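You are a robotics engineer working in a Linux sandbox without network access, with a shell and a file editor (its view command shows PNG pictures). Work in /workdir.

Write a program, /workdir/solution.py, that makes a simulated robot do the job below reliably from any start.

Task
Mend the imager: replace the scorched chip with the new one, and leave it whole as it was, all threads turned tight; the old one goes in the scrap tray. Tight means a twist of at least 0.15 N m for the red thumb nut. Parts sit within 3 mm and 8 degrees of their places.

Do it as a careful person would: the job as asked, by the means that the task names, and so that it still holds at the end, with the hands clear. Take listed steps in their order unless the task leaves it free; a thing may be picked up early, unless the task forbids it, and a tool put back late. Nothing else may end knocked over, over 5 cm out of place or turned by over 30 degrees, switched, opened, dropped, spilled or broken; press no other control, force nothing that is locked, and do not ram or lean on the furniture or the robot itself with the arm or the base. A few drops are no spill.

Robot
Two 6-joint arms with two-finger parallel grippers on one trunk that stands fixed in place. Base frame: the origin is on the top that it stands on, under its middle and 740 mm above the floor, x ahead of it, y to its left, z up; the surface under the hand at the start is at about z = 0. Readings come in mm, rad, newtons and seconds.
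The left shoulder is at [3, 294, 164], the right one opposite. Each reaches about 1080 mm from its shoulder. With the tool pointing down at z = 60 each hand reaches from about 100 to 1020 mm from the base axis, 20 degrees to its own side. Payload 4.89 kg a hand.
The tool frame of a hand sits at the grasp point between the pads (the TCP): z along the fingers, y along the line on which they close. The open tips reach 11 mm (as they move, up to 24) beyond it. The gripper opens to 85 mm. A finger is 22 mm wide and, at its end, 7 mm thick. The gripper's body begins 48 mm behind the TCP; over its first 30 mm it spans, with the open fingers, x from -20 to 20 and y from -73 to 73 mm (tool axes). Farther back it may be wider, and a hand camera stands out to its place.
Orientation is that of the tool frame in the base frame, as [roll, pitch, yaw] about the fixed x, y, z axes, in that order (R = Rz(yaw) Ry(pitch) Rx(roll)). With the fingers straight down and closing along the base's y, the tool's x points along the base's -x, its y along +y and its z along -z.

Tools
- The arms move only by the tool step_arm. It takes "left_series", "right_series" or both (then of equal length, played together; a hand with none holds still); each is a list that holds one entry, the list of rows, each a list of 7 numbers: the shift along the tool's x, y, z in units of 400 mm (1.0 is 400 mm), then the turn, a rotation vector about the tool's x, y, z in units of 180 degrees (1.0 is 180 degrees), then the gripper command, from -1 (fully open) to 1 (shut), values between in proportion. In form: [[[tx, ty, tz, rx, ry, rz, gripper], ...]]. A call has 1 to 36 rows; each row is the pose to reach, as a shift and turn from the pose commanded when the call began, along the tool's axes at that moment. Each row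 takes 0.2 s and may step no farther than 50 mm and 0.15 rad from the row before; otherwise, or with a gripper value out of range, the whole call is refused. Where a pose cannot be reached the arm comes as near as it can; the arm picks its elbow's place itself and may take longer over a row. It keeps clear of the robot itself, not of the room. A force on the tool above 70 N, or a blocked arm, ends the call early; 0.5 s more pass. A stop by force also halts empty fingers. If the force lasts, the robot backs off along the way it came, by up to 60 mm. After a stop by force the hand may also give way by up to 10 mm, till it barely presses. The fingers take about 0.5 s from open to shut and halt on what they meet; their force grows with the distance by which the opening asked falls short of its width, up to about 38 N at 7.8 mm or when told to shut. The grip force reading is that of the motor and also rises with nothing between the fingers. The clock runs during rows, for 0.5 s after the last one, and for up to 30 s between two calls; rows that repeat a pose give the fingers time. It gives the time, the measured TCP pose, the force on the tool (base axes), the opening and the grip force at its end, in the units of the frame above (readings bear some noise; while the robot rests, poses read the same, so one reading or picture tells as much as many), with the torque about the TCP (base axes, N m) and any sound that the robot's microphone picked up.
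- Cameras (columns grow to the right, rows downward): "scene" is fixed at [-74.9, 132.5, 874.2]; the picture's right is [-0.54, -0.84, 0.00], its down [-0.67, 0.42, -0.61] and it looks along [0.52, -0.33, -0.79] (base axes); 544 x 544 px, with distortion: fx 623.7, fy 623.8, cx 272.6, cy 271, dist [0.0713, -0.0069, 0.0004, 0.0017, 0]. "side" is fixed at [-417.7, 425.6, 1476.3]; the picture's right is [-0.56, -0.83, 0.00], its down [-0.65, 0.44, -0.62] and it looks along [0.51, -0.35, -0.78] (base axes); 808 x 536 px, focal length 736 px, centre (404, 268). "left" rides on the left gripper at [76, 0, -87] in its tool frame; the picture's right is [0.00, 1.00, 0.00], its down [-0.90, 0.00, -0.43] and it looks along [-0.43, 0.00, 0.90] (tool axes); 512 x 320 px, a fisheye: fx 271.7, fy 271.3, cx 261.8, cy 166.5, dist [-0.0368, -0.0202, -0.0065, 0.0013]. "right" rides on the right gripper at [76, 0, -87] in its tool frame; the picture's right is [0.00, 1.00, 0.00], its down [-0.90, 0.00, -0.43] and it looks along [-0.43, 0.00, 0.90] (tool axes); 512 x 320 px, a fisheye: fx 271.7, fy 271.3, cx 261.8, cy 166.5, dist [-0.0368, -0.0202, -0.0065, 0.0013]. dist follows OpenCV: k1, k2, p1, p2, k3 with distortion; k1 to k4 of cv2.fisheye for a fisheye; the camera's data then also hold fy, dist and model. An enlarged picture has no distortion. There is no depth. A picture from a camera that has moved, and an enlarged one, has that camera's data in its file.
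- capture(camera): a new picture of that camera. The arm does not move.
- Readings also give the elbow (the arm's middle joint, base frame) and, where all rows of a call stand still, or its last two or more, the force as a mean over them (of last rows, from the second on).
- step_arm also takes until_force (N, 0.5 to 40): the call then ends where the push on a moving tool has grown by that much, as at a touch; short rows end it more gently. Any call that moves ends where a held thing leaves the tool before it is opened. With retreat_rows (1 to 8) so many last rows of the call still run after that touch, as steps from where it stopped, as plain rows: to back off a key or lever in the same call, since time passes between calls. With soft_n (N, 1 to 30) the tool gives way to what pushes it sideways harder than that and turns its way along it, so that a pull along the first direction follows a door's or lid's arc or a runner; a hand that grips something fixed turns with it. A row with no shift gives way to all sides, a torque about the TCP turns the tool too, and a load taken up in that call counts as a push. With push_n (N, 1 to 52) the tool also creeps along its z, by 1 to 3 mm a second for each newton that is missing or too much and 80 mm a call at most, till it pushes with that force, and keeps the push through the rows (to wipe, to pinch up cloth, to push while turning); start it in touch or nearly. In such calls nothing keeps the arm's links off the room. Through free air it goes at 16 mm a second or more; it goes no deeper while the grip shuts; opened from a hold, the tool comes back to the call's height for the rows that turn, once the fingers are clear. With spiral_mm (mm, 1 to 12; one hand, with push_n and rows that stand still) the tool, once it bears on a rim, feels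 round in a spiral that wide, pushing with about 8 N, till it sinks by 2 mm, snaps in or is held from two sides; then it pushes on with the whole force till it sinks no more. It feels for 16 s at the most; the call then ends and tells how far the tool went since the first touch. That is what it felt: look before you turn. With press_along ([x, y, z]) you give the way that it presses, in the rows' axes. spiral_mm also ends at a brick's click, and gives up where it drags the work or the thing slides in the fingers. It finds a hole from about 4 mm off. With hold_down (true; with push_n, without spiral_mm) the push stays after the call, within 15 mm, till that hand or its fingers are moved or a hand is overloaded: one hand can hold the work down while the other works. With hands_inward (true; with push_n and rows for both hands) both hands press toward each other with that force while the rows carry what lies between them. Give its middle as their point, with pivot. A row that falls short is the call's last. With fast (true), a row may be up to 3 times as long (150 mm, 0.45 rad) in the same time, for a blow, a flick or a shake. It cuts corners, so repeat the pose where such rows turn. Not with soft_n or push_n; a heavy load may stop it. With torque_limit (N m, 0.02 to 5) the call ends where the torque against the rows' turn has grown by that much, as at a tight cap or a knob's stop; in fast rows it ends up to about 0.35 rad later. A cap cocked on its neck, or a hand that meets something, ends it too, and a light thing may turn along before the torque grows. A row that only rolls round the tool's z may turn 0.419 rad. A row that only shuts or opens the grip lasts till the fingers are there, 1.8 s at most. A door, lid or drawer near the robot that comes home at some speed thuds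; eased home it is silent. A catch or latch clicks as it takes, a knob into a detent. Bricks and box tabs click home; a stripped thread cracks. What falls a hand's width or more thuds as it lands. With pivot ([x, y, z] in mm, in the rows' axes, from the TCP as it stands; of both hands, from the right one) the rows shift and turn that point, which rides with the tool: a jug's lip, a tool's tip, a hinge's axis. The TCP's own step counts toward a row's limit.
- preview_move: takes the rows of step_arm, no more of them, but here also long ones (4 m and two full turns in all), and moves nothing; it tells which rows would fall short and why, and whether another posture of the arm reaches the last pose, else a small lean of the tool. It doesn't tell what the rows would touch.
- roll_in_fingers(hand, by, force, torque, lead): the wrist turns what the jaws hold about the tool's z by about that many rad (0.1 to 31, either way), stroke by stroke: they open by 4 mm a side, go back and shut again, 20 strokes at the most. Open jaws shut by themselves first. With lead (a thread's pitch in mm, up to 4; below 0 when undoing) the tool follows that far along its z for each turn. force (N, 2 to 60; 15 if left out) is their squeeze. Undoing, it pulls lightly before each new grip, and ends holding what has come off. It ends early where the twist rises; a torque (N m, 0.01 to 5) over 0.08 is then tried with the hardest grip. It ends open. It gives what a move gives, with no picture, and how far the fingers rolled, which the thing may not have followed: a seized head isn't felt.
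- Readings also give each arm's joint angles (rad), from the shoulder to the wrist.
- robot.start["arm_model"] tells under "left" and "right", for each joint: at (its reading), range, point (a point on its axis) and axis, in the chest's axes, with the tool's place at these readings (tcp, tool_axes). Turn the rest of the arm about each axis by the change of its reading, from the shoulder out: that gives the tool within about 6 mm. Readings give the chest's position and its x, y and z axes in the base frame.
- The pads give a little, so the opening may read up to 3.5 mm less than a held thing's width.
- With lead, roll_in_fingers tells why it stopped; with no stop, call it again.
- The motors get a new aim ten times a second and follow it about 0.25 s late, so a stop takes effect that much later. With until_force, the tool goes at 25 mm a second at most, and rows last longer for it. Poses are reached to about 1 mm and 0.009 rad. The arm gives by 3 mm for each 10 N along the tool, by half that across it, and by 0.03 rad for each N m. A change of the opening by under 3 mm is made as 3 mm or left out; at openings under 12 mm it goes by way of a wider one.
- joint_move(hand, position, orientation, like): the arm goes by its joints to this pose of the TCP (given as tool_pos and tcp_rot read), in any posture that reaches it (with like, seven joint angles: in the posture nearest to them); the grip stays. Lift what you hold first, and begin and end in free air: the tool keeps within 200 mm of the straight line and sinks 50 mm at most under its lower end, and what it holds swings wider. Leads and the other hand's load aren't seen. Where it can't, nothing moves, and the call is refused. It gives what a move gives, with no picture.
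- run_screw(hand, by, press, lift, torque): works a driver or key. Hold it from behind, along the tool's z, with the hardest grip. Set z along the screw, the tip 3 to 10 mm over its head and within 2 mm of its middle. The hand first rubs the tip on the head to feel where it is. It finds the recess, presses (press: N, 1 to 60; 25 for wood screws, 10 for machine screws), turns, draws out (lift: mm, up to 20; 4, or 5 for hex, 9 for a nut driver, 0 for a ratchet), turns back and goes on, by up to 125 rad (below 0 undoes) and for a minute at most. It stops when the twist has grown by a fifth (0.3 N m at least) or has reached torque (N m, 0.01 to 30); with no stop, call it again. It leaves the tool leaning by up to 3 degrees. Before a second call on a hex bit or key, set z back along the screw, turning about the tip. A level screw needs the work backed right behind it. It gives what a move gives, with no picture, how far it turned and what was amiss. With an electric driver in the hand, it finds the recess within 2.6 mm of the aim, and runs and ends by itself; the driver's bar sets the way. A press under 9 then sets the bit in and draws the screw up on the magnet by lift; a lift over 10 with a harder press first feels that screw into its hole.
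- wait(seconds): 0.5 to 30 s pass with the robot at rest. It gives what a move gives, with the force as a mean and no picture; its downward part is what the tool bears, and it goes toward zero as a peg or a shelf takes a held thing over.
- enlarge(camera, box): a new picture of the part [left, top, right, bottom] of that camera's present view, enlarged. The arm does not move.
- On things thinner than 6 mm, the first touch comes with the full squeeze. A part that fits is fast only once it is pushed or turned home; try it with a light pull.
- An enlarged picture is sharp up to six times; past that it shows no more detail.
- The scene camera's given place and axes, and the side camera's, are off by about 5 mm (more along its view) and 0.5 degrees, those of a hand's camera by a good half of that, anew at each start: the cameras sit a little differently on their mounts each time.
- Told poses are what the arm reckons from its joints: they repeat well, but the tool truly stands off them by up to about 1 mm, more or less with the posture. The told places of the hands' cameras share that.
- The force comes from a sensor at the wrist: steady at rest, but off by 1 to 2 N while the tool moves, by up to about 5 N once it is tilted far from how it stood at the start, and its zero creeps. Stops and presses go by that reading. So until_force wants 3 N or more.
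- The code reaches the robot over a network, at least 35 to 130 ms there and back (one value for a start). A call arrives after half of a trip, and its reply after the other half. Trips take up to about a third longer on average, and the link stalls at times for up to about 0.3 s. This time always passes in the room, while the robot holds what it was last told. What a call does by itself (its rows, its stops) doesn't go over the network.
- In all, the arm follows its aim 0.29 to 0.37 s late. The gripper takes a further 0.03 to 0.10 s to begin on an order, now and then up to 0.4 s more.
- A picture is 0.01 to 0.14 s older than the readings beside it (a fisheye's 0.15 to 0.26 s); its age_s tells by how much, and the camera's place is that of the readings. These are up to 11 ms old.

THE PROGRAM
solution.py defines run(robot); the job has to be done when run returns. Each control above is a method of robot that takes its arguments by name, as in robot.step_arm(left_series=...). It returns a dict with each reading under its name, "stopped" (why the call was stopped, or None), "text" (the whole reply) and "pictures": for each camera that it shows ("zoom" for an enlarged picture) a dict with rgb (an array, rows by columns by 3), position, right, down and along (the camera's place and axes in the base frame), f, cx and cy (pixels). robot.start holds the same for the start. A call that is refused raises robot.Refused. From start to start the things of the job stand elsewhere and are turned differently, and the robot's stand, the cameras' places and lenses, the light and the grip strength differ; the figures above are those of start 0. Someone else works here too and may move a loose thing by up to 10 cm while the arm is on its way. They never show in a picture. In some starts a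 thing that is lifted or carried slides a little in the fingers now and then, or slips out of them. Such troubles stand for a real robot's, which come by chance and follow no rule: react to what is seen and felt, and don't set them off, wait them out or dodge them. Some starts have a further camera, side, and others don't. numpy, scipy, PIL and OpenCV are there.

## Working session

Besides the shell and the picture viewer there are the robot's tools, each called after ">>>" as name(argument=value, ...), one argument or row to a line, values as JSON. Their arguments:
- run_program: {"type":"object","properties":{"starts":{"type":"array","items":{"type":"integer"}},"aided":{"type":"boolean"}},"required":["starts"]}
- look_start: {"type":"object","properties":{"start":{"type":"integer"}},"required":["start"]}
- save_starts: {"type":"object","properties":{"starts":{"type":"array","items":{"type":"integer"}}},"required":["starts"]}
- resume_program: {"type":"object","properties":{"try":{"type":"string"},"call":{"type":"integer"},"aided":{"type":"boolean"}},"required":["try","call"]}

Start 0 reads:
clock: 0.0
left_tool_pos: [559.3, 45.5, 315.6]
left_tcp_rot: [3.142, 0.0, 3.141]
left_wrist_force: [0.0, 0.2, 0.1]
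left_torque: [-0.03, 0.0, 0.0]
left_finger_gap: 85.1
left_finger_force: 0.1
left_joint angles: [0.428, 0.281, 0.0, 1.326, 1.607, 1.571, 0.428]
left_elbow: [163.9, 365.0, 572.0]
right_tool_pos: [423.9, -446.7, 335.2]
right_tcp_rot: [-3.14, 0.0, 3.14]
right_wrist_force: [0.0, 0.1, -0.1]
right_torque: [-0.01, 0.0, 0.0]
right_finger_gap: 85.1
right_finger_force: 0.0
right_joint angles: [-0.449, -0.367, 0.0, 1.895, 1.529, 1.573, -0.447]
right_elbow: [-73.8, -347.9, 561.0]
chest position: [-0.1, 0.1, 164.0]
chest axes: [[1.0, 0.0, 0.0], [0.0, 1.0, 0.0], [0.0, 0.0, 1.0]]
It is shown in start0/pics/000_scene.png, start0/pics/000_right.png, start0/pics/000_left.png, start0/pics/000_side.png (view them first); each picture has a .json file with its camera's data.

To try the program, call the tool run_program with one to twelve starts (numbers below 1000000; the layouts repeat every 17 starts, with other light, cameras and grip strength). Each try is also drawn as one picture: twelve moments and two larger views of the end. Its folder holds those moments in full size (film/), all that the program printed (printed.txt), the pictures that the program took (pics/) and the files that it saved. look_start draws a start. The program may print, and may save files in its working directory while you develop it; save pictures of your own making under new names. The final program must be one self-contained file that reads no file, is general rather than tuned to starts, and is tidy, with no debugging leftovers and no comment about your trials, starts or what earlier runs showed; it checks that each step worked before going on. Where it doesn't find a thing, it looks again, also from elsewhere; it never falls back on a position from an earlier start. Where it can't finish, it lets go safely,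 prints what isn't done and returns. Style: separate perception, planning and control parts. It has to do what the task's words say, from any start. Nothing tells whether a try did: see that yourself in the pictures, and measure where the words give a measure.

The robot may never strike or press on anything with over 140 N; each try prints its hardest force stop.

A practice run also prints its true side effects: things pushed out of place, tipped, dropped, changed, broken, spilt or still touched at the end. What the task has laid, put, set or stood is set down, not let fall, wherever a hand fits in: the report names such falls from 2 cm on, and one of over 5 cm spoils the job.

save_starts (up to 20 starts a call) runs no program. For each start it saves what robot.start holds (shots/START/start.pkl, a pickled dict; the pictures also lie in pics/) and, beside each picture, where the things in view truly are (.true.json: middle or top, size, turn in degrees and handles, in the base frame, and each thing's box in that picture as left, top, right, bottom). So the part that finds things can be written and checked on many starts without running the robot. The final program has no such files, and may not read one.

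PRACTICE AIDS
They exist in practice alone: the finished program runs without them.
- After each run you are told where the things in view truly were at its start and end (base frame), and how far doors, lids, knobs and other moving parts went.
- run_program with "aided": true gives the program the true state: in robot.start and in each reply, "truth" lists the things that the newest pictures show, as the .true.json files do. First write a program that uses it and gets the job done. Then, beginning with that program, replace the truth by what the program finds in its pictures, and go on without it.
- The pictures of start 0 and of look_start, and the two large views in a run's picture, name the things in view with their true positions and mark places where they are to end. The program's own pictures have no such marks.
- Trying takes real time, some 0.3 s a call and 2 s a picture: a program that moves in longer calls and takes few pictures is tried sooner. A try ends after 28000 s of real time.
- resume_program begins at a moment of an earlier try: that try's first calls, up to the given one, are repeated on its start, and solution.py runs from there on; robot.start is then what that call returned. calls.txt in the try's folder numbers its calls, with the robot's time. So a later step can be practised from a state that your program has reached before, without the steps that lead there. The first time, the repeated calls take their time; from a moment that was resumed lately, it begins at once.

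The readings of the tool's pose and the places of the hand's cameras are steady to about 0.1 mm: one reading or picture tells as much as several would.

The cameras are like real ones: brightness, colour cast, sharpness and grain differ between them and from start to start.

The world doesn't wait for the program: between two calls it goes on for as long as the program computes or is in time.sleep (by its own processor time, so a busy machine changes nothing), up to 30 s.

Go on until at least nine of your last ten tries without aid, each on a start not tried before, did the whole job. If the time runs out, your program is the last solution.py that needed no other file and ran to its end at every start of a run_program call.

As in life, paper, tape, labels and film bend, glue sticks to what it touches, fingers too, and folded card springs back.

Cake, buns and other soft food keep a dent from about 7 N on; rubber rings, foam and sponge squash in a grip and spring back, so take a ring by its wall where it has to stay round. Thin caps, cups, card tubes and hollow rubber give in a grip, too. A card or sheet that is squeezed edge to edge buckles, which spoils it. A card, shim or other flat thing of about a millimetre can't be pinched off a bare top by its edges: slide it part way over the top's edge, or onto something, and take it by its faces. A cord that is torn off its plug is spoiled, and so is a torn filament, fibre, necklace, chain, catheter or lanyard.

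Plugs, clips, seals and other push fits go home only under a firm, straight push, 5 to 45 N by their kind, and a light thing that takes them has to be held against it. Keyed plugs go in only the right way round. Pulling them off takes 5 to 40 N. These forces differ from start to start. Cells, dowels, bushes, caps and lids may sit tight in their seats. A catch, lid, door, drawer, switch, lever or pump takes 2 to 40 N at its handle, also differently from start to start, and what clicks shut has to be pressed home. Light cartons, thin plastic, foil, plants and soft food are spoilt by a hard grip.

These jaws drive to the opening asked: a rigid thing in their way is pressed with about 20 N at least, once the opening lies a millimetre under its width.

```bash
cd /workdir; ls -laR . | head -50; cat start0/pics/*.json; nproc; free -g; python3 -c "import cv2, scipy, numpy; print(cv2.__version__, scipy.__version__, numpy.__version__)"; pip list 2>/dev/null
```

```text
.:
total 16
drwxr-xr-x  4 agent agent 4096 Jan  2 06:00 .
drwxr-xr-x 22 root  root  4096 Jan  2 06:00 ..
drwxr-xr-x  2 agent agent 4096 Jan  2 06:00 pics
drwxr-xr-x  3 agent agent 4096 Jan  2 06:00 start0

./pics:
total 8
drwxr-xr-x 2 agent agent 4096 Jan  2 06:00 .
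drwxr-xr-x 4 agent agent 4096 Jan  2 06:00 ..

./start0:
total 12
drwxr-xr-x 3 agent agent 4096 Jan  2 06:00 .
drwxr-xr-x 4 agent agent 4096 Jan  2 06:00 ..
drwxr-xr-x 2 agent agent 4096 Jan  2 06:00 pics

./start0/pics:
total 1664
drwxr-xr-x 2 agent agent   4096 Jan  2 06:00 .
drwxr-xr-x 3 agent agent   4096 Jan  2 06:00 ..
-rw-r--r-- 1 agent agent    268 Jan  1  1970 000_left.json
-rw-r--r-- 1 agent agent 262884 Jan  1  1970 000_left.png
-rw-r--r-- 1 agent agent    271 Jan  1  1970 000_right.json
-rw-r--r-- 1 agent agent 269042 Jan  1  1970 000_right.png
-rw-r--r-- 1 agent agent    273 Jan  1  1970 000_scene.json
-rw-r--r-- 1 agent agent 429218 Jan  1  1970 000_scene.png
-rw-r--r-- 1 agent agent    196 Jan  1  1970 000_side.json
-rw-r--r-- 1 agent agent 710086 Jan  1  1970 000_side.png
{"position": [482.8, 44.6, 402.3], "right": [-0.0, 1.0, -0.0017], "down": [0.9032, 0.0008, 0.4294], "along": [0.4294, -0.0016, -0.9032], "f": 271.7, "cx": 261.8, "cy": 166.5, "fy": 271.3, "dist": [-0.0368, -0.0202, -0.0065, 0.0013], "model": "fisheye", "age_s": 0.236}{"position": [347.3, -447.7, 421.5], "right": [0.0018, 1.0, -0.0029], "down": [0.9033, -0.0005, 0.429], "along": [0.429, -0.0034, -0.9033], "f": 271.7, "cx": 261.8, "cy": 166.5, "fy": 271.3, "dist": [-0.0368, -0.0202, -0.0065, 0.0013], "model": "fisheye", "age_s": 0.228}{"position": [-74.9, 132.5, 874.2], "right": [-0.5369, -0.8436, 0.0], "down": [-0.6656, 0.4236, -0.6144], "along": [0.5184, -0.3299, -0.789], "f": 623.7, "cx": 272.6, "cy": 271.0, "fy": 623.8, "dist": [0.0713, -0.0069, 0.0004, 0.0017, 0], "model": "radial", "age_s": 0.096}{"position": [-417.7, 425.6, 1476.3], "right": [-0.561, -0.8278, 0.0], "down": [-0.6491, 0.4398, -0.6207], "along": [0.5138, -0.3482, -0.784], "f": 736.3, "cx": 404.0, "cy": 268.0, "age_s":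 0.079}2
               total        used        free      shared  buff/cache   available
Mem:               3           0           3           0           0           3
Swap:              0           0           0
4.12.0 1.16.1 2.3.5
```

View /workdir/start0/pics/000_scene.png

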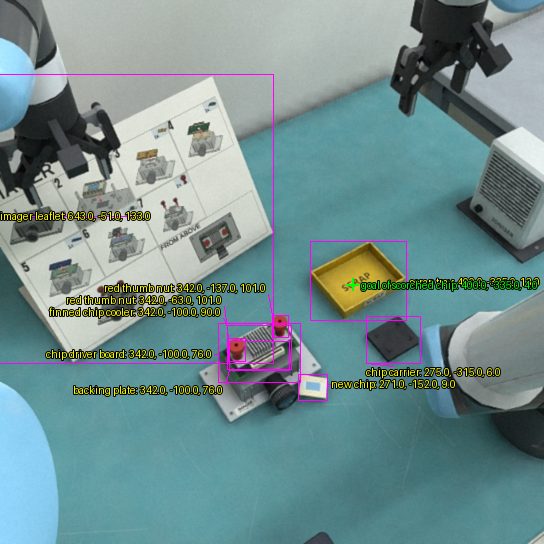

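View /workdir/start0/pics/000_right.png

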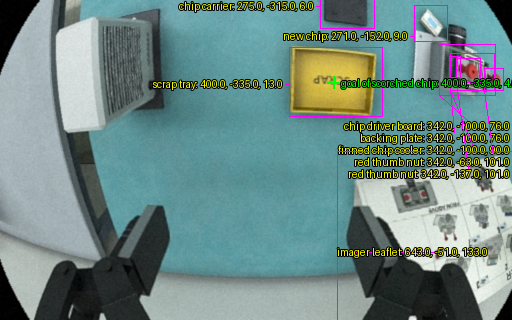

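View /workdir/start0/pics/000_left.png

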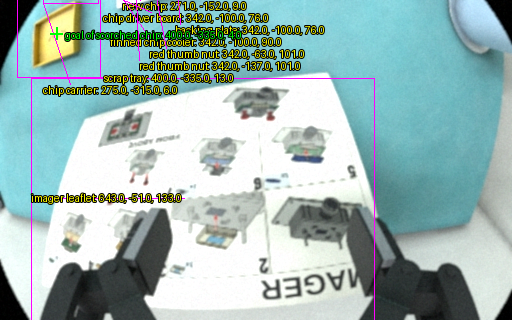

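View /workdir/start0/pics/000_side.png

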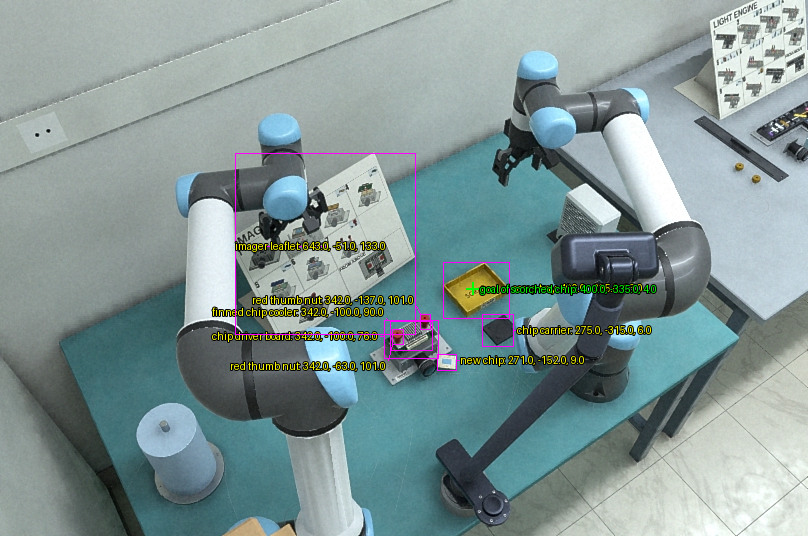

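>>> save_starts(
  starts=[0,1,2,3,4,5,6,7,8,9,10,11,12,13,14,15,16],
)

```text
shots/0: start.pkl, pics/000_scene.true.json, pics/000_right.true.json, pics/000_left.true.json, pics/000_side.true.json
shots/1: start.pkl, pics/000_scene.true.json, pics/000_right.true.json, pics/000_left.true.json, pics/000_side.true.json
shots/2: start.pkl, pics/000_scene.true.json, pics/000_right.true.json, pics/000_left.true.json, pics/000_side.true.json
shots/3: start.pkl, pics/000_scene.true.json, pics/000_right.true.json, pics/000_left.true.json, pics/000_side.true.json
shots/4: start.pkl, pics/000_scene.true.json, pics/000_right.true.json, pics/000_left.true.json, pics/000_side.true.json
shots/5: start.pkl, pics/000_scene.true.json, pics/000_right.true.json, pics/000_left.true.json, pics/000_side.true.json
shots/6: start.pkl, pics/000_scene.true.json, pics/000_right.true.json, pics/000_left.true.json, pics/000_side.true.json
shots/7: start.pkl, pics/000_scene.true.json, pics/000_right.true.json, pics/000_left.true.json, pics/000_side.true.json
shots/8: start.pkl, pics/000_scene.true.json, pics/000_right.true.json, pics/000_left.true.json, pics/000_side.true.json
shots/9: start.pkl, pics/000_scene.true.json, pics/000_right.true.json, pics/000_left.true.json, pics/000_side.true.json
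shots/10: start.pkl, pics/000_scene.true.json, pics/000_right.true.json, pics/000_left.true.json, pics/000_side.true.json
shots/11: start.pkl, pics/000_scene.true.json, pics/000_right.true.json, pics/000_left.true.json, pics/000_side.true.json
shots/12: start.pkl, pics/000_scene.true.json, pics/000_right.true.json, pics/000_left.true.json, pics/000_side.true.json
shots/13: start.pkl, pics/000_scene.true.json, pics/000_right.true.json, pics/000_left.true.json, pics/000_side.true.json
shots/14: start.pkl, pics/000_scene.true.json, pics/000_right.true.json, pics/000_left.true.json, pics/000_side.true.json
shots/15: start.pkl, pics/000_scene.true.json, pics/000_right.true.json, pics/000_left.true.json, pics/000_side.true.json
shots/16: start.pkl, pics/000_scene.true.json, pics/000_right.true.json, pics/000_left.true.json, pics/000_side.true.json
```

```bash
cd /workdir; ls -R shots | head -40; cat shots/0/pics/*scene.true.json
```

```text
shots:
0
1
10
11
12
13
14
15
16
2
3
4
5
6
7
8
9

shots/0:
pics
start.pkl

shots/0/pics:
000_left.json
000_left.png
000_left.true.json
000_right.json
000_right.png
000_right.true.json
000_scene.json
000_scene.png
000_scene.true.json
000_side.json
000_side.png
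000_side.true.json

shots/1:
pics
start.pkl
{"time_s": 0.0, "things": [{"name": "new chip", "centre": [271.0, -152.0, 9.0], "size": [42.0, 32.0, 10.0], "yaw": 52.0, "tilt": 10, "foot_top_z": [0.0, 19.0], "box": [298, 374, 327, 400]}, {"name": "chip driver board", "centre": [342.0, -100.0, 76.0], "size": [112.0, 56.0, 13.0], "yaw": -90.0, "tilt": 0, "foot_top_z": [70.0, 83.0], "box": [218, 323, 300, 382]}, {"name": "backing plate", "centre": [342.0, -100.0, 76.0], "size": [90.0, 28.0, 8.0], "yaw": -90.0, "tilt": 0, "foot_top_z": [72.0, 80.0], "box": [229, 341, 289, 370]}, {"name": "finned chip cooler", "centre": [342.0, -100.0, 90.0], "size": [92.0, 34.0, 20.0], "yaw": -90.0, "tilt": 0, "foot_top_z": [80.0, 100.0], "box": [227, 325, 291, 369]}, {"name": "red thumb nut", "centre": [342.0, -63.0, 101.0], "size": [23.0, 23.0, 32.0], "yaw": -90.0, "tilt": 0, "foot_top_z": [85.0, 117.0], "box": [228, 338, 245, 361]}, {"name": "red thumb nut", "centre": [342.0, -137.0, 101.0], "size": [23.0, 23.0, 32.0], "yaw": -90.0, "tilt": 0, "foot_top_z": [85.0, 117.0], "box": [272, 315, 288, 337]}, {"name": "scrap tray", "top": [400.0, -335.0, 4.0], "size": [120.0, 90.0], "yaw": -90.0}, {"name": "imager leaflet", "centre": [643.0, -51.0, 133.0], "size": [420.0, 193.0, 265.0], "yaw": -82.0, "tilt": 0, "foot_top_z": [0.0, 265.0], "box": [-2, 74, 273, 363]}, {"name": "scrap tray", "centre": [400.0, -335.0, 13.0], "size": [130.0, 100.0, 25.0], "yaw": -90.0, "tilt": 0, "foot_top_z": [0.0, 25.0], "box": [310, 241, 406, 320]}, {"name": "chip carrier", "centre": [275.0, -315.0, 6.0], "size": [70.0, 60.0, 11.0], "yaw": -90.0, "tilt": 0, "foot_top_z": [0.0, 11.0], "box": [366, 316, 420, 363]}]}
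```

```bash
cd /workdir; cat > tab.py <<'E'
import json,pickle,glob
for s in range(17):
    st=pickle.load(open(f'shots/{s}/start.pkl','rb'))
    if s==0:
        for k,v in st.items():
            if k!='pictures': print(k, v)
    things={}
    for c in ['scene','side','left','right']:
        try: t=json.load(open(f'shots/{s}/pics/000_{c}.true.json'))['things']
        except: continue
        for x in t:
            things[(x['name'],tuple(x.get('centre',x.get('top'))))]=x
    print('---',s,list(st['pictures']), st['left_tool_pos'], st['right_tool_pos'], st['chest position'], st['pictures']['scene']['position'], st['pictures']['scene']['rgb'].shape)
    for k,x in things.items():
        if 'top' in x: continue
        print('   ',x['name'],x['centre'],x['size'],x['yaw'],x['tilt'])
E
python3 tab.py
```

```text
stopped None
text clock: 0.0
left_tool_pos: [559.3, 45.5, 315.6]
left_tcp_rot: [3.142, 0.0, 3.141]
left_wrist_force: [0.0, 0.2, 0.1]
left_torque: [-0.03, 0.0, 0.0]
left_finger_gap: 85.1
left_finger_force: 0.1
left_joint angles: [0.428, 0.281, 0.0, 1.326, 1.607, 1.571, 0.428]
left_elbow: [163.9, 365.0, 572.0]
right_tool_pos: [423.9, -446.7, 335.2]
right_tcp_rot: [-3.14, 0.0, 3.14]
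right_wrist_force: [0.0, 0.1, -0.1]
right_torque: [-0.01, 0.0, 0.0]
right_finger_gap: 85.1
right_finger_force: 0.0
right_joint angles: [-0.449, -0.367, 0.0, 1.895, 1.529, 1.573, -0.447]
right_elbow: [-73.8, -347.9, 561.0]
chest position: [-0.1, 0.1, 164.0]
chest axes: [[1.0, 0.0, 0.0], [0.0, 1.0, 0.0], [0.0, 0.0, 1.0]]
clock 0.0
left_tool_pos [559.3, 45.5, 315.6]
left_tcp_rot [3.142, 0.0, 3.141]
left_wrist_force [0.0, 0.2, 0.1]
left_torque [-0.03, 0.0, 0.0]
left_finger_gap 85.1
left_finger_force 0.1
left_joint angles [0.428, 0.281, 0.0, 1.326, 1.607, 1.571, 0.428]
left_elbow [163.9, 365.0, 572.0]
right_tool_pos [423.9, -446.7, 335.2]
right_tcp_rot [-3.14, 0.0, 3.14]
right_wrist_force [0.0, 0.1, -0.1]
right_torque [-0.01, 0.0, 0.0]
right_finger_gap 85.1
right_finger_force 0.0
right_joint angles [-0.449, -0.367, 0.0, 1.895, 1.529, 1.573, -0.447]
right_elbow [-73.8, -347.9, 561.0]
chest position [-0.1, 0.1, 164.0]
chest axes [[1.0, 0.0, 0.0], [0.0, 1.0, 0.0], [0.0, 0.0, 1.0]]
arm_model {'left': {'at': [0.42743, 0.28135, 0.00017, 1.32662, 1.6078, 1.57062, 0.42761], 'range': [[-2.96706, 2.96706], [-1.65806, 1.95477], [0.0, 0.0], [0.03491, 2.86234], [-1.15192, 4.76475], [-2.96706, 2.96706], [-3.05433, 3.05433]], 'point': [[60.0, 420.0, 0.0], [2.8, 294.4, 0.0], [2.8, 294.4, 0.0], [164.5, 364.7, 408.3], [521.0, 202.4, 393.8], [468.4, 86.8, 393.8], [559.3, 45.3, 293.8]], 'axis': [[0.0, 0.0, -1.0], [0.4145, 0.9101, 0.0], [0.0, 0.0, 0.0], [0.4145, 0.9101, 0.0], [-0.4145, -0.9101, 0.0], [0.9101, -0.4145, -0.0001], [0.0002, 0.0001, 1.0]], 'slides': [False, False, False, False, False, False, False], 'tcp': [559.3, 45.3, 151.7], 'tool_axes': [[-1.0, -0.0003, 0.0002], [-0.0003, 1.0, -0.0001], [-0.0002, -0.0001, -1.0]]}, 'right': {'at': [-0.44803, -0.36634, 0.0, 1.89543, 1.52908, 1.57272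, -0.44646], 'range': [[-2.96706, 2.96706], [-1.65806, 1.95477], [0.0, 0.0], [0.03491, 2.86234], [-1.15192, 4.76475], [-2.96706, 2.96706], [-3.05433, 3.05433]], 'point': [[60.0, -420.0, 0.0], [119.8, -295.6, 0.0], [119.8, -295.6, 0.0], [-74.2, -347.7, 396.8], [278.8, -517.4, 413.2], [333.8, -403.0, 413.2], [423.9, -446.4, 313.2]], 'axis': [[0.0, 0.0, 1.0], [0.4332, 0.9013, 0.0], [0.0, 0.0, 0.0], [0.4332, 0.9013, 0.0], [-0.4332, -0.9013, 0.0], [-0.9013, 0.4332, 0.0], [-0.0008, -0.0017, -1.0]], 'slides': [False, False, False, False, False, False, False], 'tcp': [423.8, -446.7, 171.1], 'tool_axes': [[-1.0, 0.0017, 0.0008], [0.0016, 1.0, -0.0017], [-0.0008, -0.0017, -1.0]]}}
--- 0 ['scene', 'right', 'left', 'side'] [559.3, 45.5, 315.6] [423.9, -446.7, 335.2] [-0.1, 0.1, 164.0] [-74.9 132.5 874.2] (544, 544, 3)
    new chip [271.0, -152.0, 9.0] [42.0, 32.0, 10.0] 52.0 10
    chip driver board [342.0, -100.0, 76.0] [112.0, 56.0, 13.0] -90.0 0
    backing plate [342.0, -100.0, 76.0] [90.0, 28.0, 8.0] -90.0 0
    finned chip cooler [342.0, -100.0, 90.0] [92.0, 34.0, 20.0] -90.0 0
    red thumb nut [342.0, -63.0, 101.0] [23.0, 23.0, 32.0] -90.0 0
    red thumb nut [342.0, -137.0, 101.0] [23.0, 23.0, 32.0] -90.0 0
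    imager leaflet [643.0, -51.0, 133.0] [420.0, 193.0, 265.0] -82.0 0
    scrap tray [400.0, -335.0, 13.0] [130.0, 100.0, 25.0] -90.0 0
    chip carrier [275.0, -315.0, 6.0] [70.0, 60.0, 11.0] -90.0 0
--- 1 ['scene', 'right', 'left', 'side'] [561.0, -21.7, 307.6] [484.0, -639.2, 366.3] [-0.0, -0.1, 164.1] [-257.3 -196.1  837.1] (544, 544, 3)
    new chip [344.0, -358.0, 5.0] [42.0, 32.0, 10.0] -83.0 0
    chip driver board [171.0, -112.0, 76.0] [112.0, 56.0, 13.0] -45.0 0
    backing plate [171.0, -112.0, 76.0] [90.0, 28.0, 8.0] -45.0 0
    finned chip cooler [171.0, -112.0, 90.0] [92.0, 34.0, 20.0] -45.0 0
    red thumb nut [145.0, -86.0, 101.0] [23.0, 23.0, 32.0] -45.0 0
    red thumb nut [197.0, -138.0, 101.0] [23.0, 23.0, 32.0] -45.0 0
    imager leaflet [363.0, 44.0, 133.0] [420.0, 193.0, 265.0] -52.0 0
    scrap tray [378.0, -237.0, 13.0] [130.0, 100.0, 25.0] -45.0 0
--- 2 ['scene', 'right', 'left', 'side'] [383.4, 282.2, 271.2] [454.0, -552.4, 331.4] [-0.1, 0.0, 163.8] [-356.5  -91.7  851.7] (544, 544, 3)
    new chip [132.0, -237.0, 5.0] [42.0, 32.0, 10.0] 117.0 0
    chip driver board [242.0, -112.0, 76.0] [112.0, 56.0, 13.0] -45.0 0
    backing plate [242.0, -112.0, 76.0] [90.0, 28.0, 8.0] -45.0 0
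    finned chip cooler [242.0, -112.0, 90.0] [92.0, 34.0, 20.0] -45.0 0
    red thumb nut [216.0, -86.0, 101.0] [23.0, 23.0, 32.0] -45.0 0
    red thumb nut [268.0, -138.0, 101.0] [23.0, 23.0, 32.0] -45.0 0
    scorched chip [242.0, -112.0, 57.0] [42.0, 32.0, 10.0] -45.0 0
    imager leaflet [306.0, 77.0, 133.0] [420.0, 193.0, 265.0] -41.0 0
    chip carrier [346.0, -311.0, 6.0] [70.0, 60.0, 11.0] -45.0 0
--- 3 ['scene', 'right', 'left', 'side'] [470.3, -64.7, 304.8] [653.4, -282.1, 303.8] [-0.0, 0.2, 164.0] [ 448.7 -853.4  737. ] (544, 544, 3)
    new chip [174.0, -108.0, 10.0] [42.0, 32.0, 10.0] 105.0 12
    chip driver board [242.0, -182.0, 76.0] [112.0, 56.0, 13.0] -45.0 0
    backing plate [242.0, -182.0, 76.0] [90.0, 28.0, 8.0] -45.0 0
    finned chip cooler [242.0, -182.0, 90.0] [92.0, 34.0, 20.0] -45.0 0
    red thumb nut [216.0, -156.0, 101.0] [23.0, 23.0, 32.0] -45.0 0
    red thumb nut [268.0, -209.0, 101.0] [23.0, 23.0, 32.0] -45.0 0
    imager leaflet [360.0, 95.0, 133.0] [420.0, 193.0, 265.0] -37.0 0
    scrap tray [449.0, -308.0, 13.0] [130.0, 100.0, 25.0] -45.0 0
    chip carrier [346.0, -382.0, 6.0] [70.0, 60.0, 11.0] -45.0 0
--- 4 ['scene', 'right', 'left', 'side'] [561.4, 1.7, 316.4] [508.1, -426.2, 330.9] [-0.0, 0.2, 163.9] [ 672.1 -533.8  877.4] (544, 544, 3)
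    new chip [179.0, -55.0, 5.0] [42.0, 32.0, 10.0] 63.0 0
    chip driver board [342.0, -100.0, 76.0] [112.0, 56.0, 13.0] -90.0 0
    backing plate [342.0, -100.0, 76.0] [90.0, 28.0, 8.0] -90.0 0
    finned chip cooler [342.0, -100.0, 90.0] [92.0, 34.0, 20.0] -90.0 0
    red thumb nut [342.0, -63.0, 101.0] [23.0, 23.0, 32.0] -90.0 0
    red thumb nut [342.0, -137.0, 101.0] [23.0, 23.0, 32.0] -90.0 0
    imager leaflet [616.0, 36.0, 133.0] [420.0, 193.0, 265.0] -98.0 0
    scrap tray [388.0, -273.0, 13.0] [130.0, 100.0, 25.0] -112.0 0
    chip carrier [275.0, -315.0, 6.0] [70.0, 60.0, 11.0] -90.0 0
--- 5 ['scene', 'right', 'left', 'side'] [468.0, -79.0, 367.3] [653.3, -281.7, 271.8] [-0.0, -0.1, 164.0] [  504.1 -1135.4  1056.8] (544, 544, 3)
    new chip [109.0, -293.0, 5.0] [42.0, 32.0, 10.0] 121.0 0
    chip driver board [206.0, -147.0, 76.0] [112.0, 56.0, 13.0] -45.0 0
    backing plate [206.0, -147.0, 76.0] [90.0, 28.0, 8.0] -45.0 0
    finned chip cooler [206.0, -147.0, 90.0] [92.0, 34.0, 20.0] -45.0 0
    red thumb nut [180.0, -121.0, 101.0] [23.0, 23.0, 32.0] -45.0 0
    red thumb nut [233.0, -173.0, 101.0] [23.0, 23.0, 32.0] -45.0 0
    scrap tray [414.0, -272.0, 13.0] [130.0, 100.0, 25.0] -45.0 0
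    imager leaflet [261.0, 85.0, 133.0] [420.0, 193.0, 265.0] -31.0 0
    chip carrier [311.0, -346.0, 6.0] [70.0, 60.0, 11.0] -45.0 0
--- 6 ['scene', 'right', 'left', 'side'] [384.3, 281.5, 272.5] [653.2, -282.0, 272.0] [0.2, -0.0, 164.1] [  255.7 -1041.    681.7] (544, 544, 3)
    new chip [250.0, -391.0, 11.0] [42.0, 32.0, 10.0] 85.0 13
    chip driver board [242.0, -112.0, 76.0] [112.0, 56.0, 13.0] -45.0 0
    backing plate [242.0, -112.0, 76.0] [90.0, 28.0, 8.0] -45.0 0
    finned chip cooler [242.0, -112.0, 90.0] [92.0, 34.0, 20.0] -45.0 0
    red thumb nut [216.0, -86.0, 101.0] [23.0, 23.0, 32.0] -45.0 0
    red thumb nut [268.0, -138.0, 101.0] [23.0, 23.0, 32.0] -45.0 0
    scorched chip [242.0, -112.0, 57.0] [42.0, 32.0, 10.0] -45.0 0
    imager leaflet [478.0, 73.0, 133.0] [420.0, 193.0, 265.0] -52.0 0
    scrap tray [449.0, -237.0, 13.0] [130.0, 100.0, 25.0] -45.0 0
--- 7 ['scene', 'right', 'left', 'side'] [560.7, -24.6, 304.5] [424.9, -523.2, 293.5] [-0.0, 0.1, 164.0] [ 958.1 -632.2 1090.1] (544, 544, 3)
    new chip [254.0, -403.0, 5.0] [42.0, 32.0, 10.0] 146.0 0
    chip driver board [242.0, -182.0, 76.0] [112.0, 56.0, 13.0] -45.0 0
    backing plate [242.0, -182.0, 76.0] [90.0, 28.0, 8.0] -45.0 0
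    finned chip cooler [242.0, -182.0, 90.0] [92.0, 34.0, 20.0] -45.0 0
    red thumb nut [216.0, -156.0, 101.0] [23.0, 23.0, 32.0] -45.0 0
    red thumb nut [268.0, -209.0, 101.0] [23.0, 23.0, 32.0] -45.0 0
    scorched chip [242.0, -182.0, 57.0] [42.0, 32.0, 10.0] -45.0 0
    imager leaflet [377.0, 33.0, 133.0] [420.0, 193.0, 265.0] -46.0 0
    chip carrier [346.0, -382.0, 6.0] [70.0, 60.0, 11.0] -45.0 0
    scrap tray [387.0, -264.0, 13.0] [130.0, 100.0, 25.0] -32.0 0
--- 8 ['scene', 'right', 'left', 'side'] [474.1, -20.1, 281.9] [516.8, -605.0, 370.1] [0.2, 0.1, 164.1] [152.3 347.2 762.8] (544, 544, 3)
    new chip [123.0, -272.0, 5.0] [42.0, 32.0, 10.0] 160.0 0
    contact frame [206.0, -147.0, 66.0] [90.0, 36.0, 8.0] -45.0 0
    chip driver board [206.0, -147.0, 76.0] [112.0, 56.0, 13.0] -45.0 0
    backing plate [206.0, -147.0, 76.0] [90.0, 28.0, 8.0] -45.0 0
    finned chip cooler [206.0, -147.0, 90.0] [92.0, 34.0, 20.0] -45.0 0
    red thumb nut [180.0, -121.0, 101.0] [23.0, 23.0, 32.0] -45.0 0
    red thumb nut [233.0, -173.0, 101.0] [23.0, 23.0, 32.0] -45.0 0
    scorched chip [206.0, -147.0, 57.0] [42.0, 32.0, 10.0] -45.0 0
    imager leaflet [443.0, 13.0, 133.0] [420.0, 193.0, 265.0] -59.0 0
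    scrap tray [414.0, -272.0, 13.0] [130.0, 100.0, 25.0] -45.0 0
--- 9 ['scene', 'right', 'left', 'side'] [472.8, -48.9, 332.5] [407.7, -603.6, 343.2] [-0.0, -0.2, 164.0] [ 668.  -803.2  758.1] (544, 544, 3)
    new chip [222.0, -331.0, 5.0] [42.0, 32.0, 10.0] 100.0 0
    chip driver board [242.0, -182.0, 76.0] [112.0, 56.0, 13.0] -45.0 0
    backing plate [242.0, -182.0, 76.0] [90.0, 28.0, 8.0] -45.0 0
    finned chip cooler [242.0, -182.0, 90.0] [92.0, 34.0, 20.0] -45.0 0
    red thumb nut [216.0, -156.0, 101.0] [23.0, 23.0, 32.0] -45.0 0
    red thumb nut [268.0, -209.0, 101.0] [23.0, 23.0, 32.0] -45.0 0
    imager leaflet [398.0, 57.0, 133.0] [420.0, 193.0, 265.0] -32.0 0
    chip carrier [346.0, -382.0, 6.0] [70.0, 60.0, 11.0] -45.0 0
    scrap tray [449.0, -308.0, 13.0] [130.0, 100.0, 25.0] -45.0 0
--- 10 ['scene', 'right', 'left', 'side'] [473.3, -34.7, 294.4] [388.3, -538.1, 378.2] [-0.1, 0.1, 164.0] [-267.3  -86.4  770.4] (544, 544, 3)
    new chip [114.0, -267.0, 5.0] [42.0, 32.0, 10.0] 64.0 0
    chip driver board [171.0, -112.0, 76.0] [112.0, 56.0, 13.0] -45.0 0
    backing plate [171.0, -112.0, 76.0] [90.0, 28.0, 8.0] -45.0 0
    finned chip cooler [171.0, -112.0, 90.0] [92.0, 34.0, 20.0] -45.0 0
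    red thumb nut [145.0, -86.0, 101.0] [23.0, 23.0, 32.0] -45.0 0
    red thumb nut [197.0, -138.0, 101.0] [23.0, 23.0, 32.0] -45.0 0
    imager leaflet [422.0, 23.0, 133.0] [420.0, 193.0, 265.0] -35.0 0
    scrap tray [378.0, -237.0, 13.0] [130.0, 100.0, 25.0] -45.0 0
    chip carrier [276.0, -311.0, 6.0] [70.0, 60.0, 11.0] -45.0 0
--- 11 ['scene', 'right', 'left', 'side'] [473.4, -33.4, 382.9] [496.5, -627.9, 303.9] [-0.2, 0.1, 164.3] [1075.4 -572.2 1122.7] (544, 544, 3)
    new chip [411.0, -457.0, 5.0] [42.0, 32.0, 10.0] 115.0 0
    chip driver board [242.0, -182.0, 76.0] [112.0, 56.0, 13.0] -45.0 0
    backing plate [242.0, -182.0, 76.0] [90.0, 28.0, 8.0] -45.0 0
    finned chip cooler [242.0, -182.0, 90.0] [92.0, 34.0, 20.0] -45.0 0
    red thumb nut [216.0, -156.0, 101.0] [23.0, 23.0, 32.0] -45.0 0
    red thumb nut [268.0, -209.0, 101.0] [23.0, 23.0, 32.0] -45.0 0
    imager leaflet [302.0, 49.0, 133.0] [420.0, 193.0, 265.0] -51.0 0
    chip carrier [346.0, -382.0, 6.0] [70.0, 60.0, 11.0] -45.0 0
    scrap tray [449.0, -308.0, 13.0] [130.0, 100.0, 25.0] -45.0 0
--- 12 ['scene', 'right', 'left', 'side'] [473.8, -30.3, 386.5] [433.6, -529.3, 324.1] [0.1, -0.2, 164.0] [ 966.  -465.5 1147. ] (544, 544, 3)
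    new chip [234.0, -338.0, 5.0] [42.0, 32.0, 10.0] -101.0 0
    chip driver board [242.0, -182.0, 76.0] [112.0, 56.0, 13.0] -45.0 0
    backing plate [242.0, -182.0, 76.0] [90.0, 28.0, 8.0] -45.0 0
    finned chip cooler [242.0, -182.0, 90.0] [92.0, 34.0, 20.0] -45.0 0
    red thumb nut [216.0, -156.0, 101.0] [23.0, 23.0, 32.0] -45.0 0
    red thumb nut [268.0, -209.0, 101.0] [23.0, 23.0, 32.0] -45.0 0
    chip carrier [346.0, -382.0, 6.0] [70.0, 60.0, 11.0] -45.0 0
    imager leaflet [305.0, 86.0, 133.0] [420.0, 193.0, 265.0] -46.0 0
    scrap tray [449.0, -308.0, 13.0] [130.0, 100.0, 25.0] -45.0 0
--- 13 ['scene', 'right', 'left', 'side'] [470.2, -64.5, 334.0] [379.8, -501.4, 309.4] [-0.0, 0.1, 164.2] [ 762.1 -990.3  932.9] (544, 544, 3)
    new chip [214.0, -385.0, 5.0] [42.0, 32.0, 10.0] -41.0 0
    chip driver board [242.0, -182.0, 76.0] [112.0, 56.0, 13.0] -45.0 0
    backing plate [242.0, -182.0, 76.0] [90.0, 28.0, 8.0] -45.0 0
    finned chip cooler [242.0, -182.0, 90.0] [92.0, 34.0, 20.0] -45.0 0
    red thumb nut [216.0, -156.0, 101.0] [23.0, 23.0, 32.0] -45.0 0
    red thumb nut [268.0, -209.0, 101.0] [23.0, 23.0, 32.0] -45.0 0
    imager leaflet [324.0, 52.0, 133.0] [420.0, 193.0, 265.0] -26.0 0
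    chip carrier [346.0, -382.0, 6.0] [70.0, 60.0, 11.0] -45.0 0
    scrap tray [449.0, -308.0, 13.0] [130.0, 100.0, 25.0] -45.0 0
--- 14 ['scene', 'right', 'left', 'side'] [560.7, -18.1, 308.4] [388.7, -489.0, 351.4] [0.1, 0.2, 164.0] [-454.  -294.5  600.4] (544, 544, 3)
    new chip [231.0, -198.0, 10.0] [42.0, 32.0, 10.0] 98.0 11
    chip driver board [171.0, -112.0, 76.0] [112.0, 56.0, 13.0] -45.0 0
    backing plate [171.0, -112.0, 76.0] [90.0, 28.0, 8.0] -45.0 0
    finned chip cooler [171.0, -112.0, 90.0] [92.0, 34.0, 20.0] -45.0 0
    red thumb nut [145.0, -86.0, 101.0] [23.0, 23.0, 32.0] -45.0 0
    red thumb nut [197.0, -138.0, 101.0] [23.0, 23.0, 32.0] -45.0 0
    scorched chip [171.0, -112.0, 57.0] [42.0, 32.0, 10.0] -45.0 0
    imager leaflet [391.0, 53.0, 133.0] [420.0, 193.0, 265.0] -39.0 0
    chip carrier [276.0, -311.0, 6.0] [70.0, 60.0, 11.0] -45.0 0
--- 15 ['scene', 'right', 'left', 'side'] [387.8, -22.3, 347.0] [392.0, -454.1, 292.9] [0.0, -0.0, 164.0] [ -49.7  547.2 1112.7] (544, 544, 3)
    new chip [224.0, -259.0, 11.0] [42.0, 32.0, 10.0] 21.0 15
    chip driver board [342.0, -100.0, 76.0] [112.0, 56.0, 13.0] -90.0 0
    backing plate [342.0, -100.0, 76.0] [90.0, 28.0, 8.0] -90.0 0
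    finned chip cooler [342.0, -100.0, 90.0] [92.0, 34.0, 20.0] -90.0 0
    red thumb nut [342.0, -63.0, 101.0] [23.0, 23.0, 32.0] -90.0 0
    red thumb nut [342.0, -137.0, 101.0] [23.0, 23.0, 32.0] -90.0 0
    scrap tray [374.0, -315.0, 13.0] [130.0, 100.0, 25.0] -90.0 0
    imager leaflet [617.0, -101.0, 133.0] [420.0, 193.0, 265.0] -109.0 0
    chip carrier [263.0, -260.0, 6.0] [70.0, 60.0, 11.0] -85.0 0
--- 16 ['scene', 'right', 'left', 'side'] [553.4, -92.1, 328.6] [387.0, -451.1, 383.4] [0.0, 0.1, 164.0] [1123.  -704.8 1421.8] (544, 544, 3)
    new chip [436.0, -447.0, 5.0] [42.0, 32.0, 10.0] 3.0 0
    contact frame [242.0, -182.0, 66.0] [90.0, 36.0, 8.0] -45.0 0
    chip driver board [242.0, -182.0, 76.0] [112.0, 56.0, 13.0] -45.0 0
    backing plate [242.0, -182.0, 76.0] [90.0, 28.0, 8.0] -45.0 0
    finned chip cooler [242.0, -182.0, 90.0] [92.0, 34.0, 20.0] -45.0 0
    red thumb nut [216.0, -156.0, 101.0] [23.0, 23.0, 32.0] -45.0 0
    red thumb nut [268.0, -209.0, 101.0] [23.0, 23.0, 32.0] -45.0 0
    scorched chip [242.0, -182.0, 57.0] [42.0, 32.0, 10.0] -45.0 0
    imager leaflet [329.0, 14.0, 133.0] [420.0, 193.0, 265.0] -57.0 0
    chip carrier [346.0, -382.0, 6.0] [70.0, 60.0, 11.0] -45.0 0
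    scrap tray [449.0, -308.0, 13.0] [130.0, 100.0, 25.0] -45.0 0
```

```bash
cd /workdir; python3 -c "
from PIL import Image
ims=[Image.open(f'shots/{s}/pics/000_scene.png') for s in range(17)]
for j in range(2):
    W=Image.new('RGB',(544*3,544*3))
    for i,im in enumerate(ims[j*9:j*9+9]): W.paste(im,(i%3*544,i//3*544))
    W.save(f'/tmp/m{j}.png')
"
```

```text
(no output)
```

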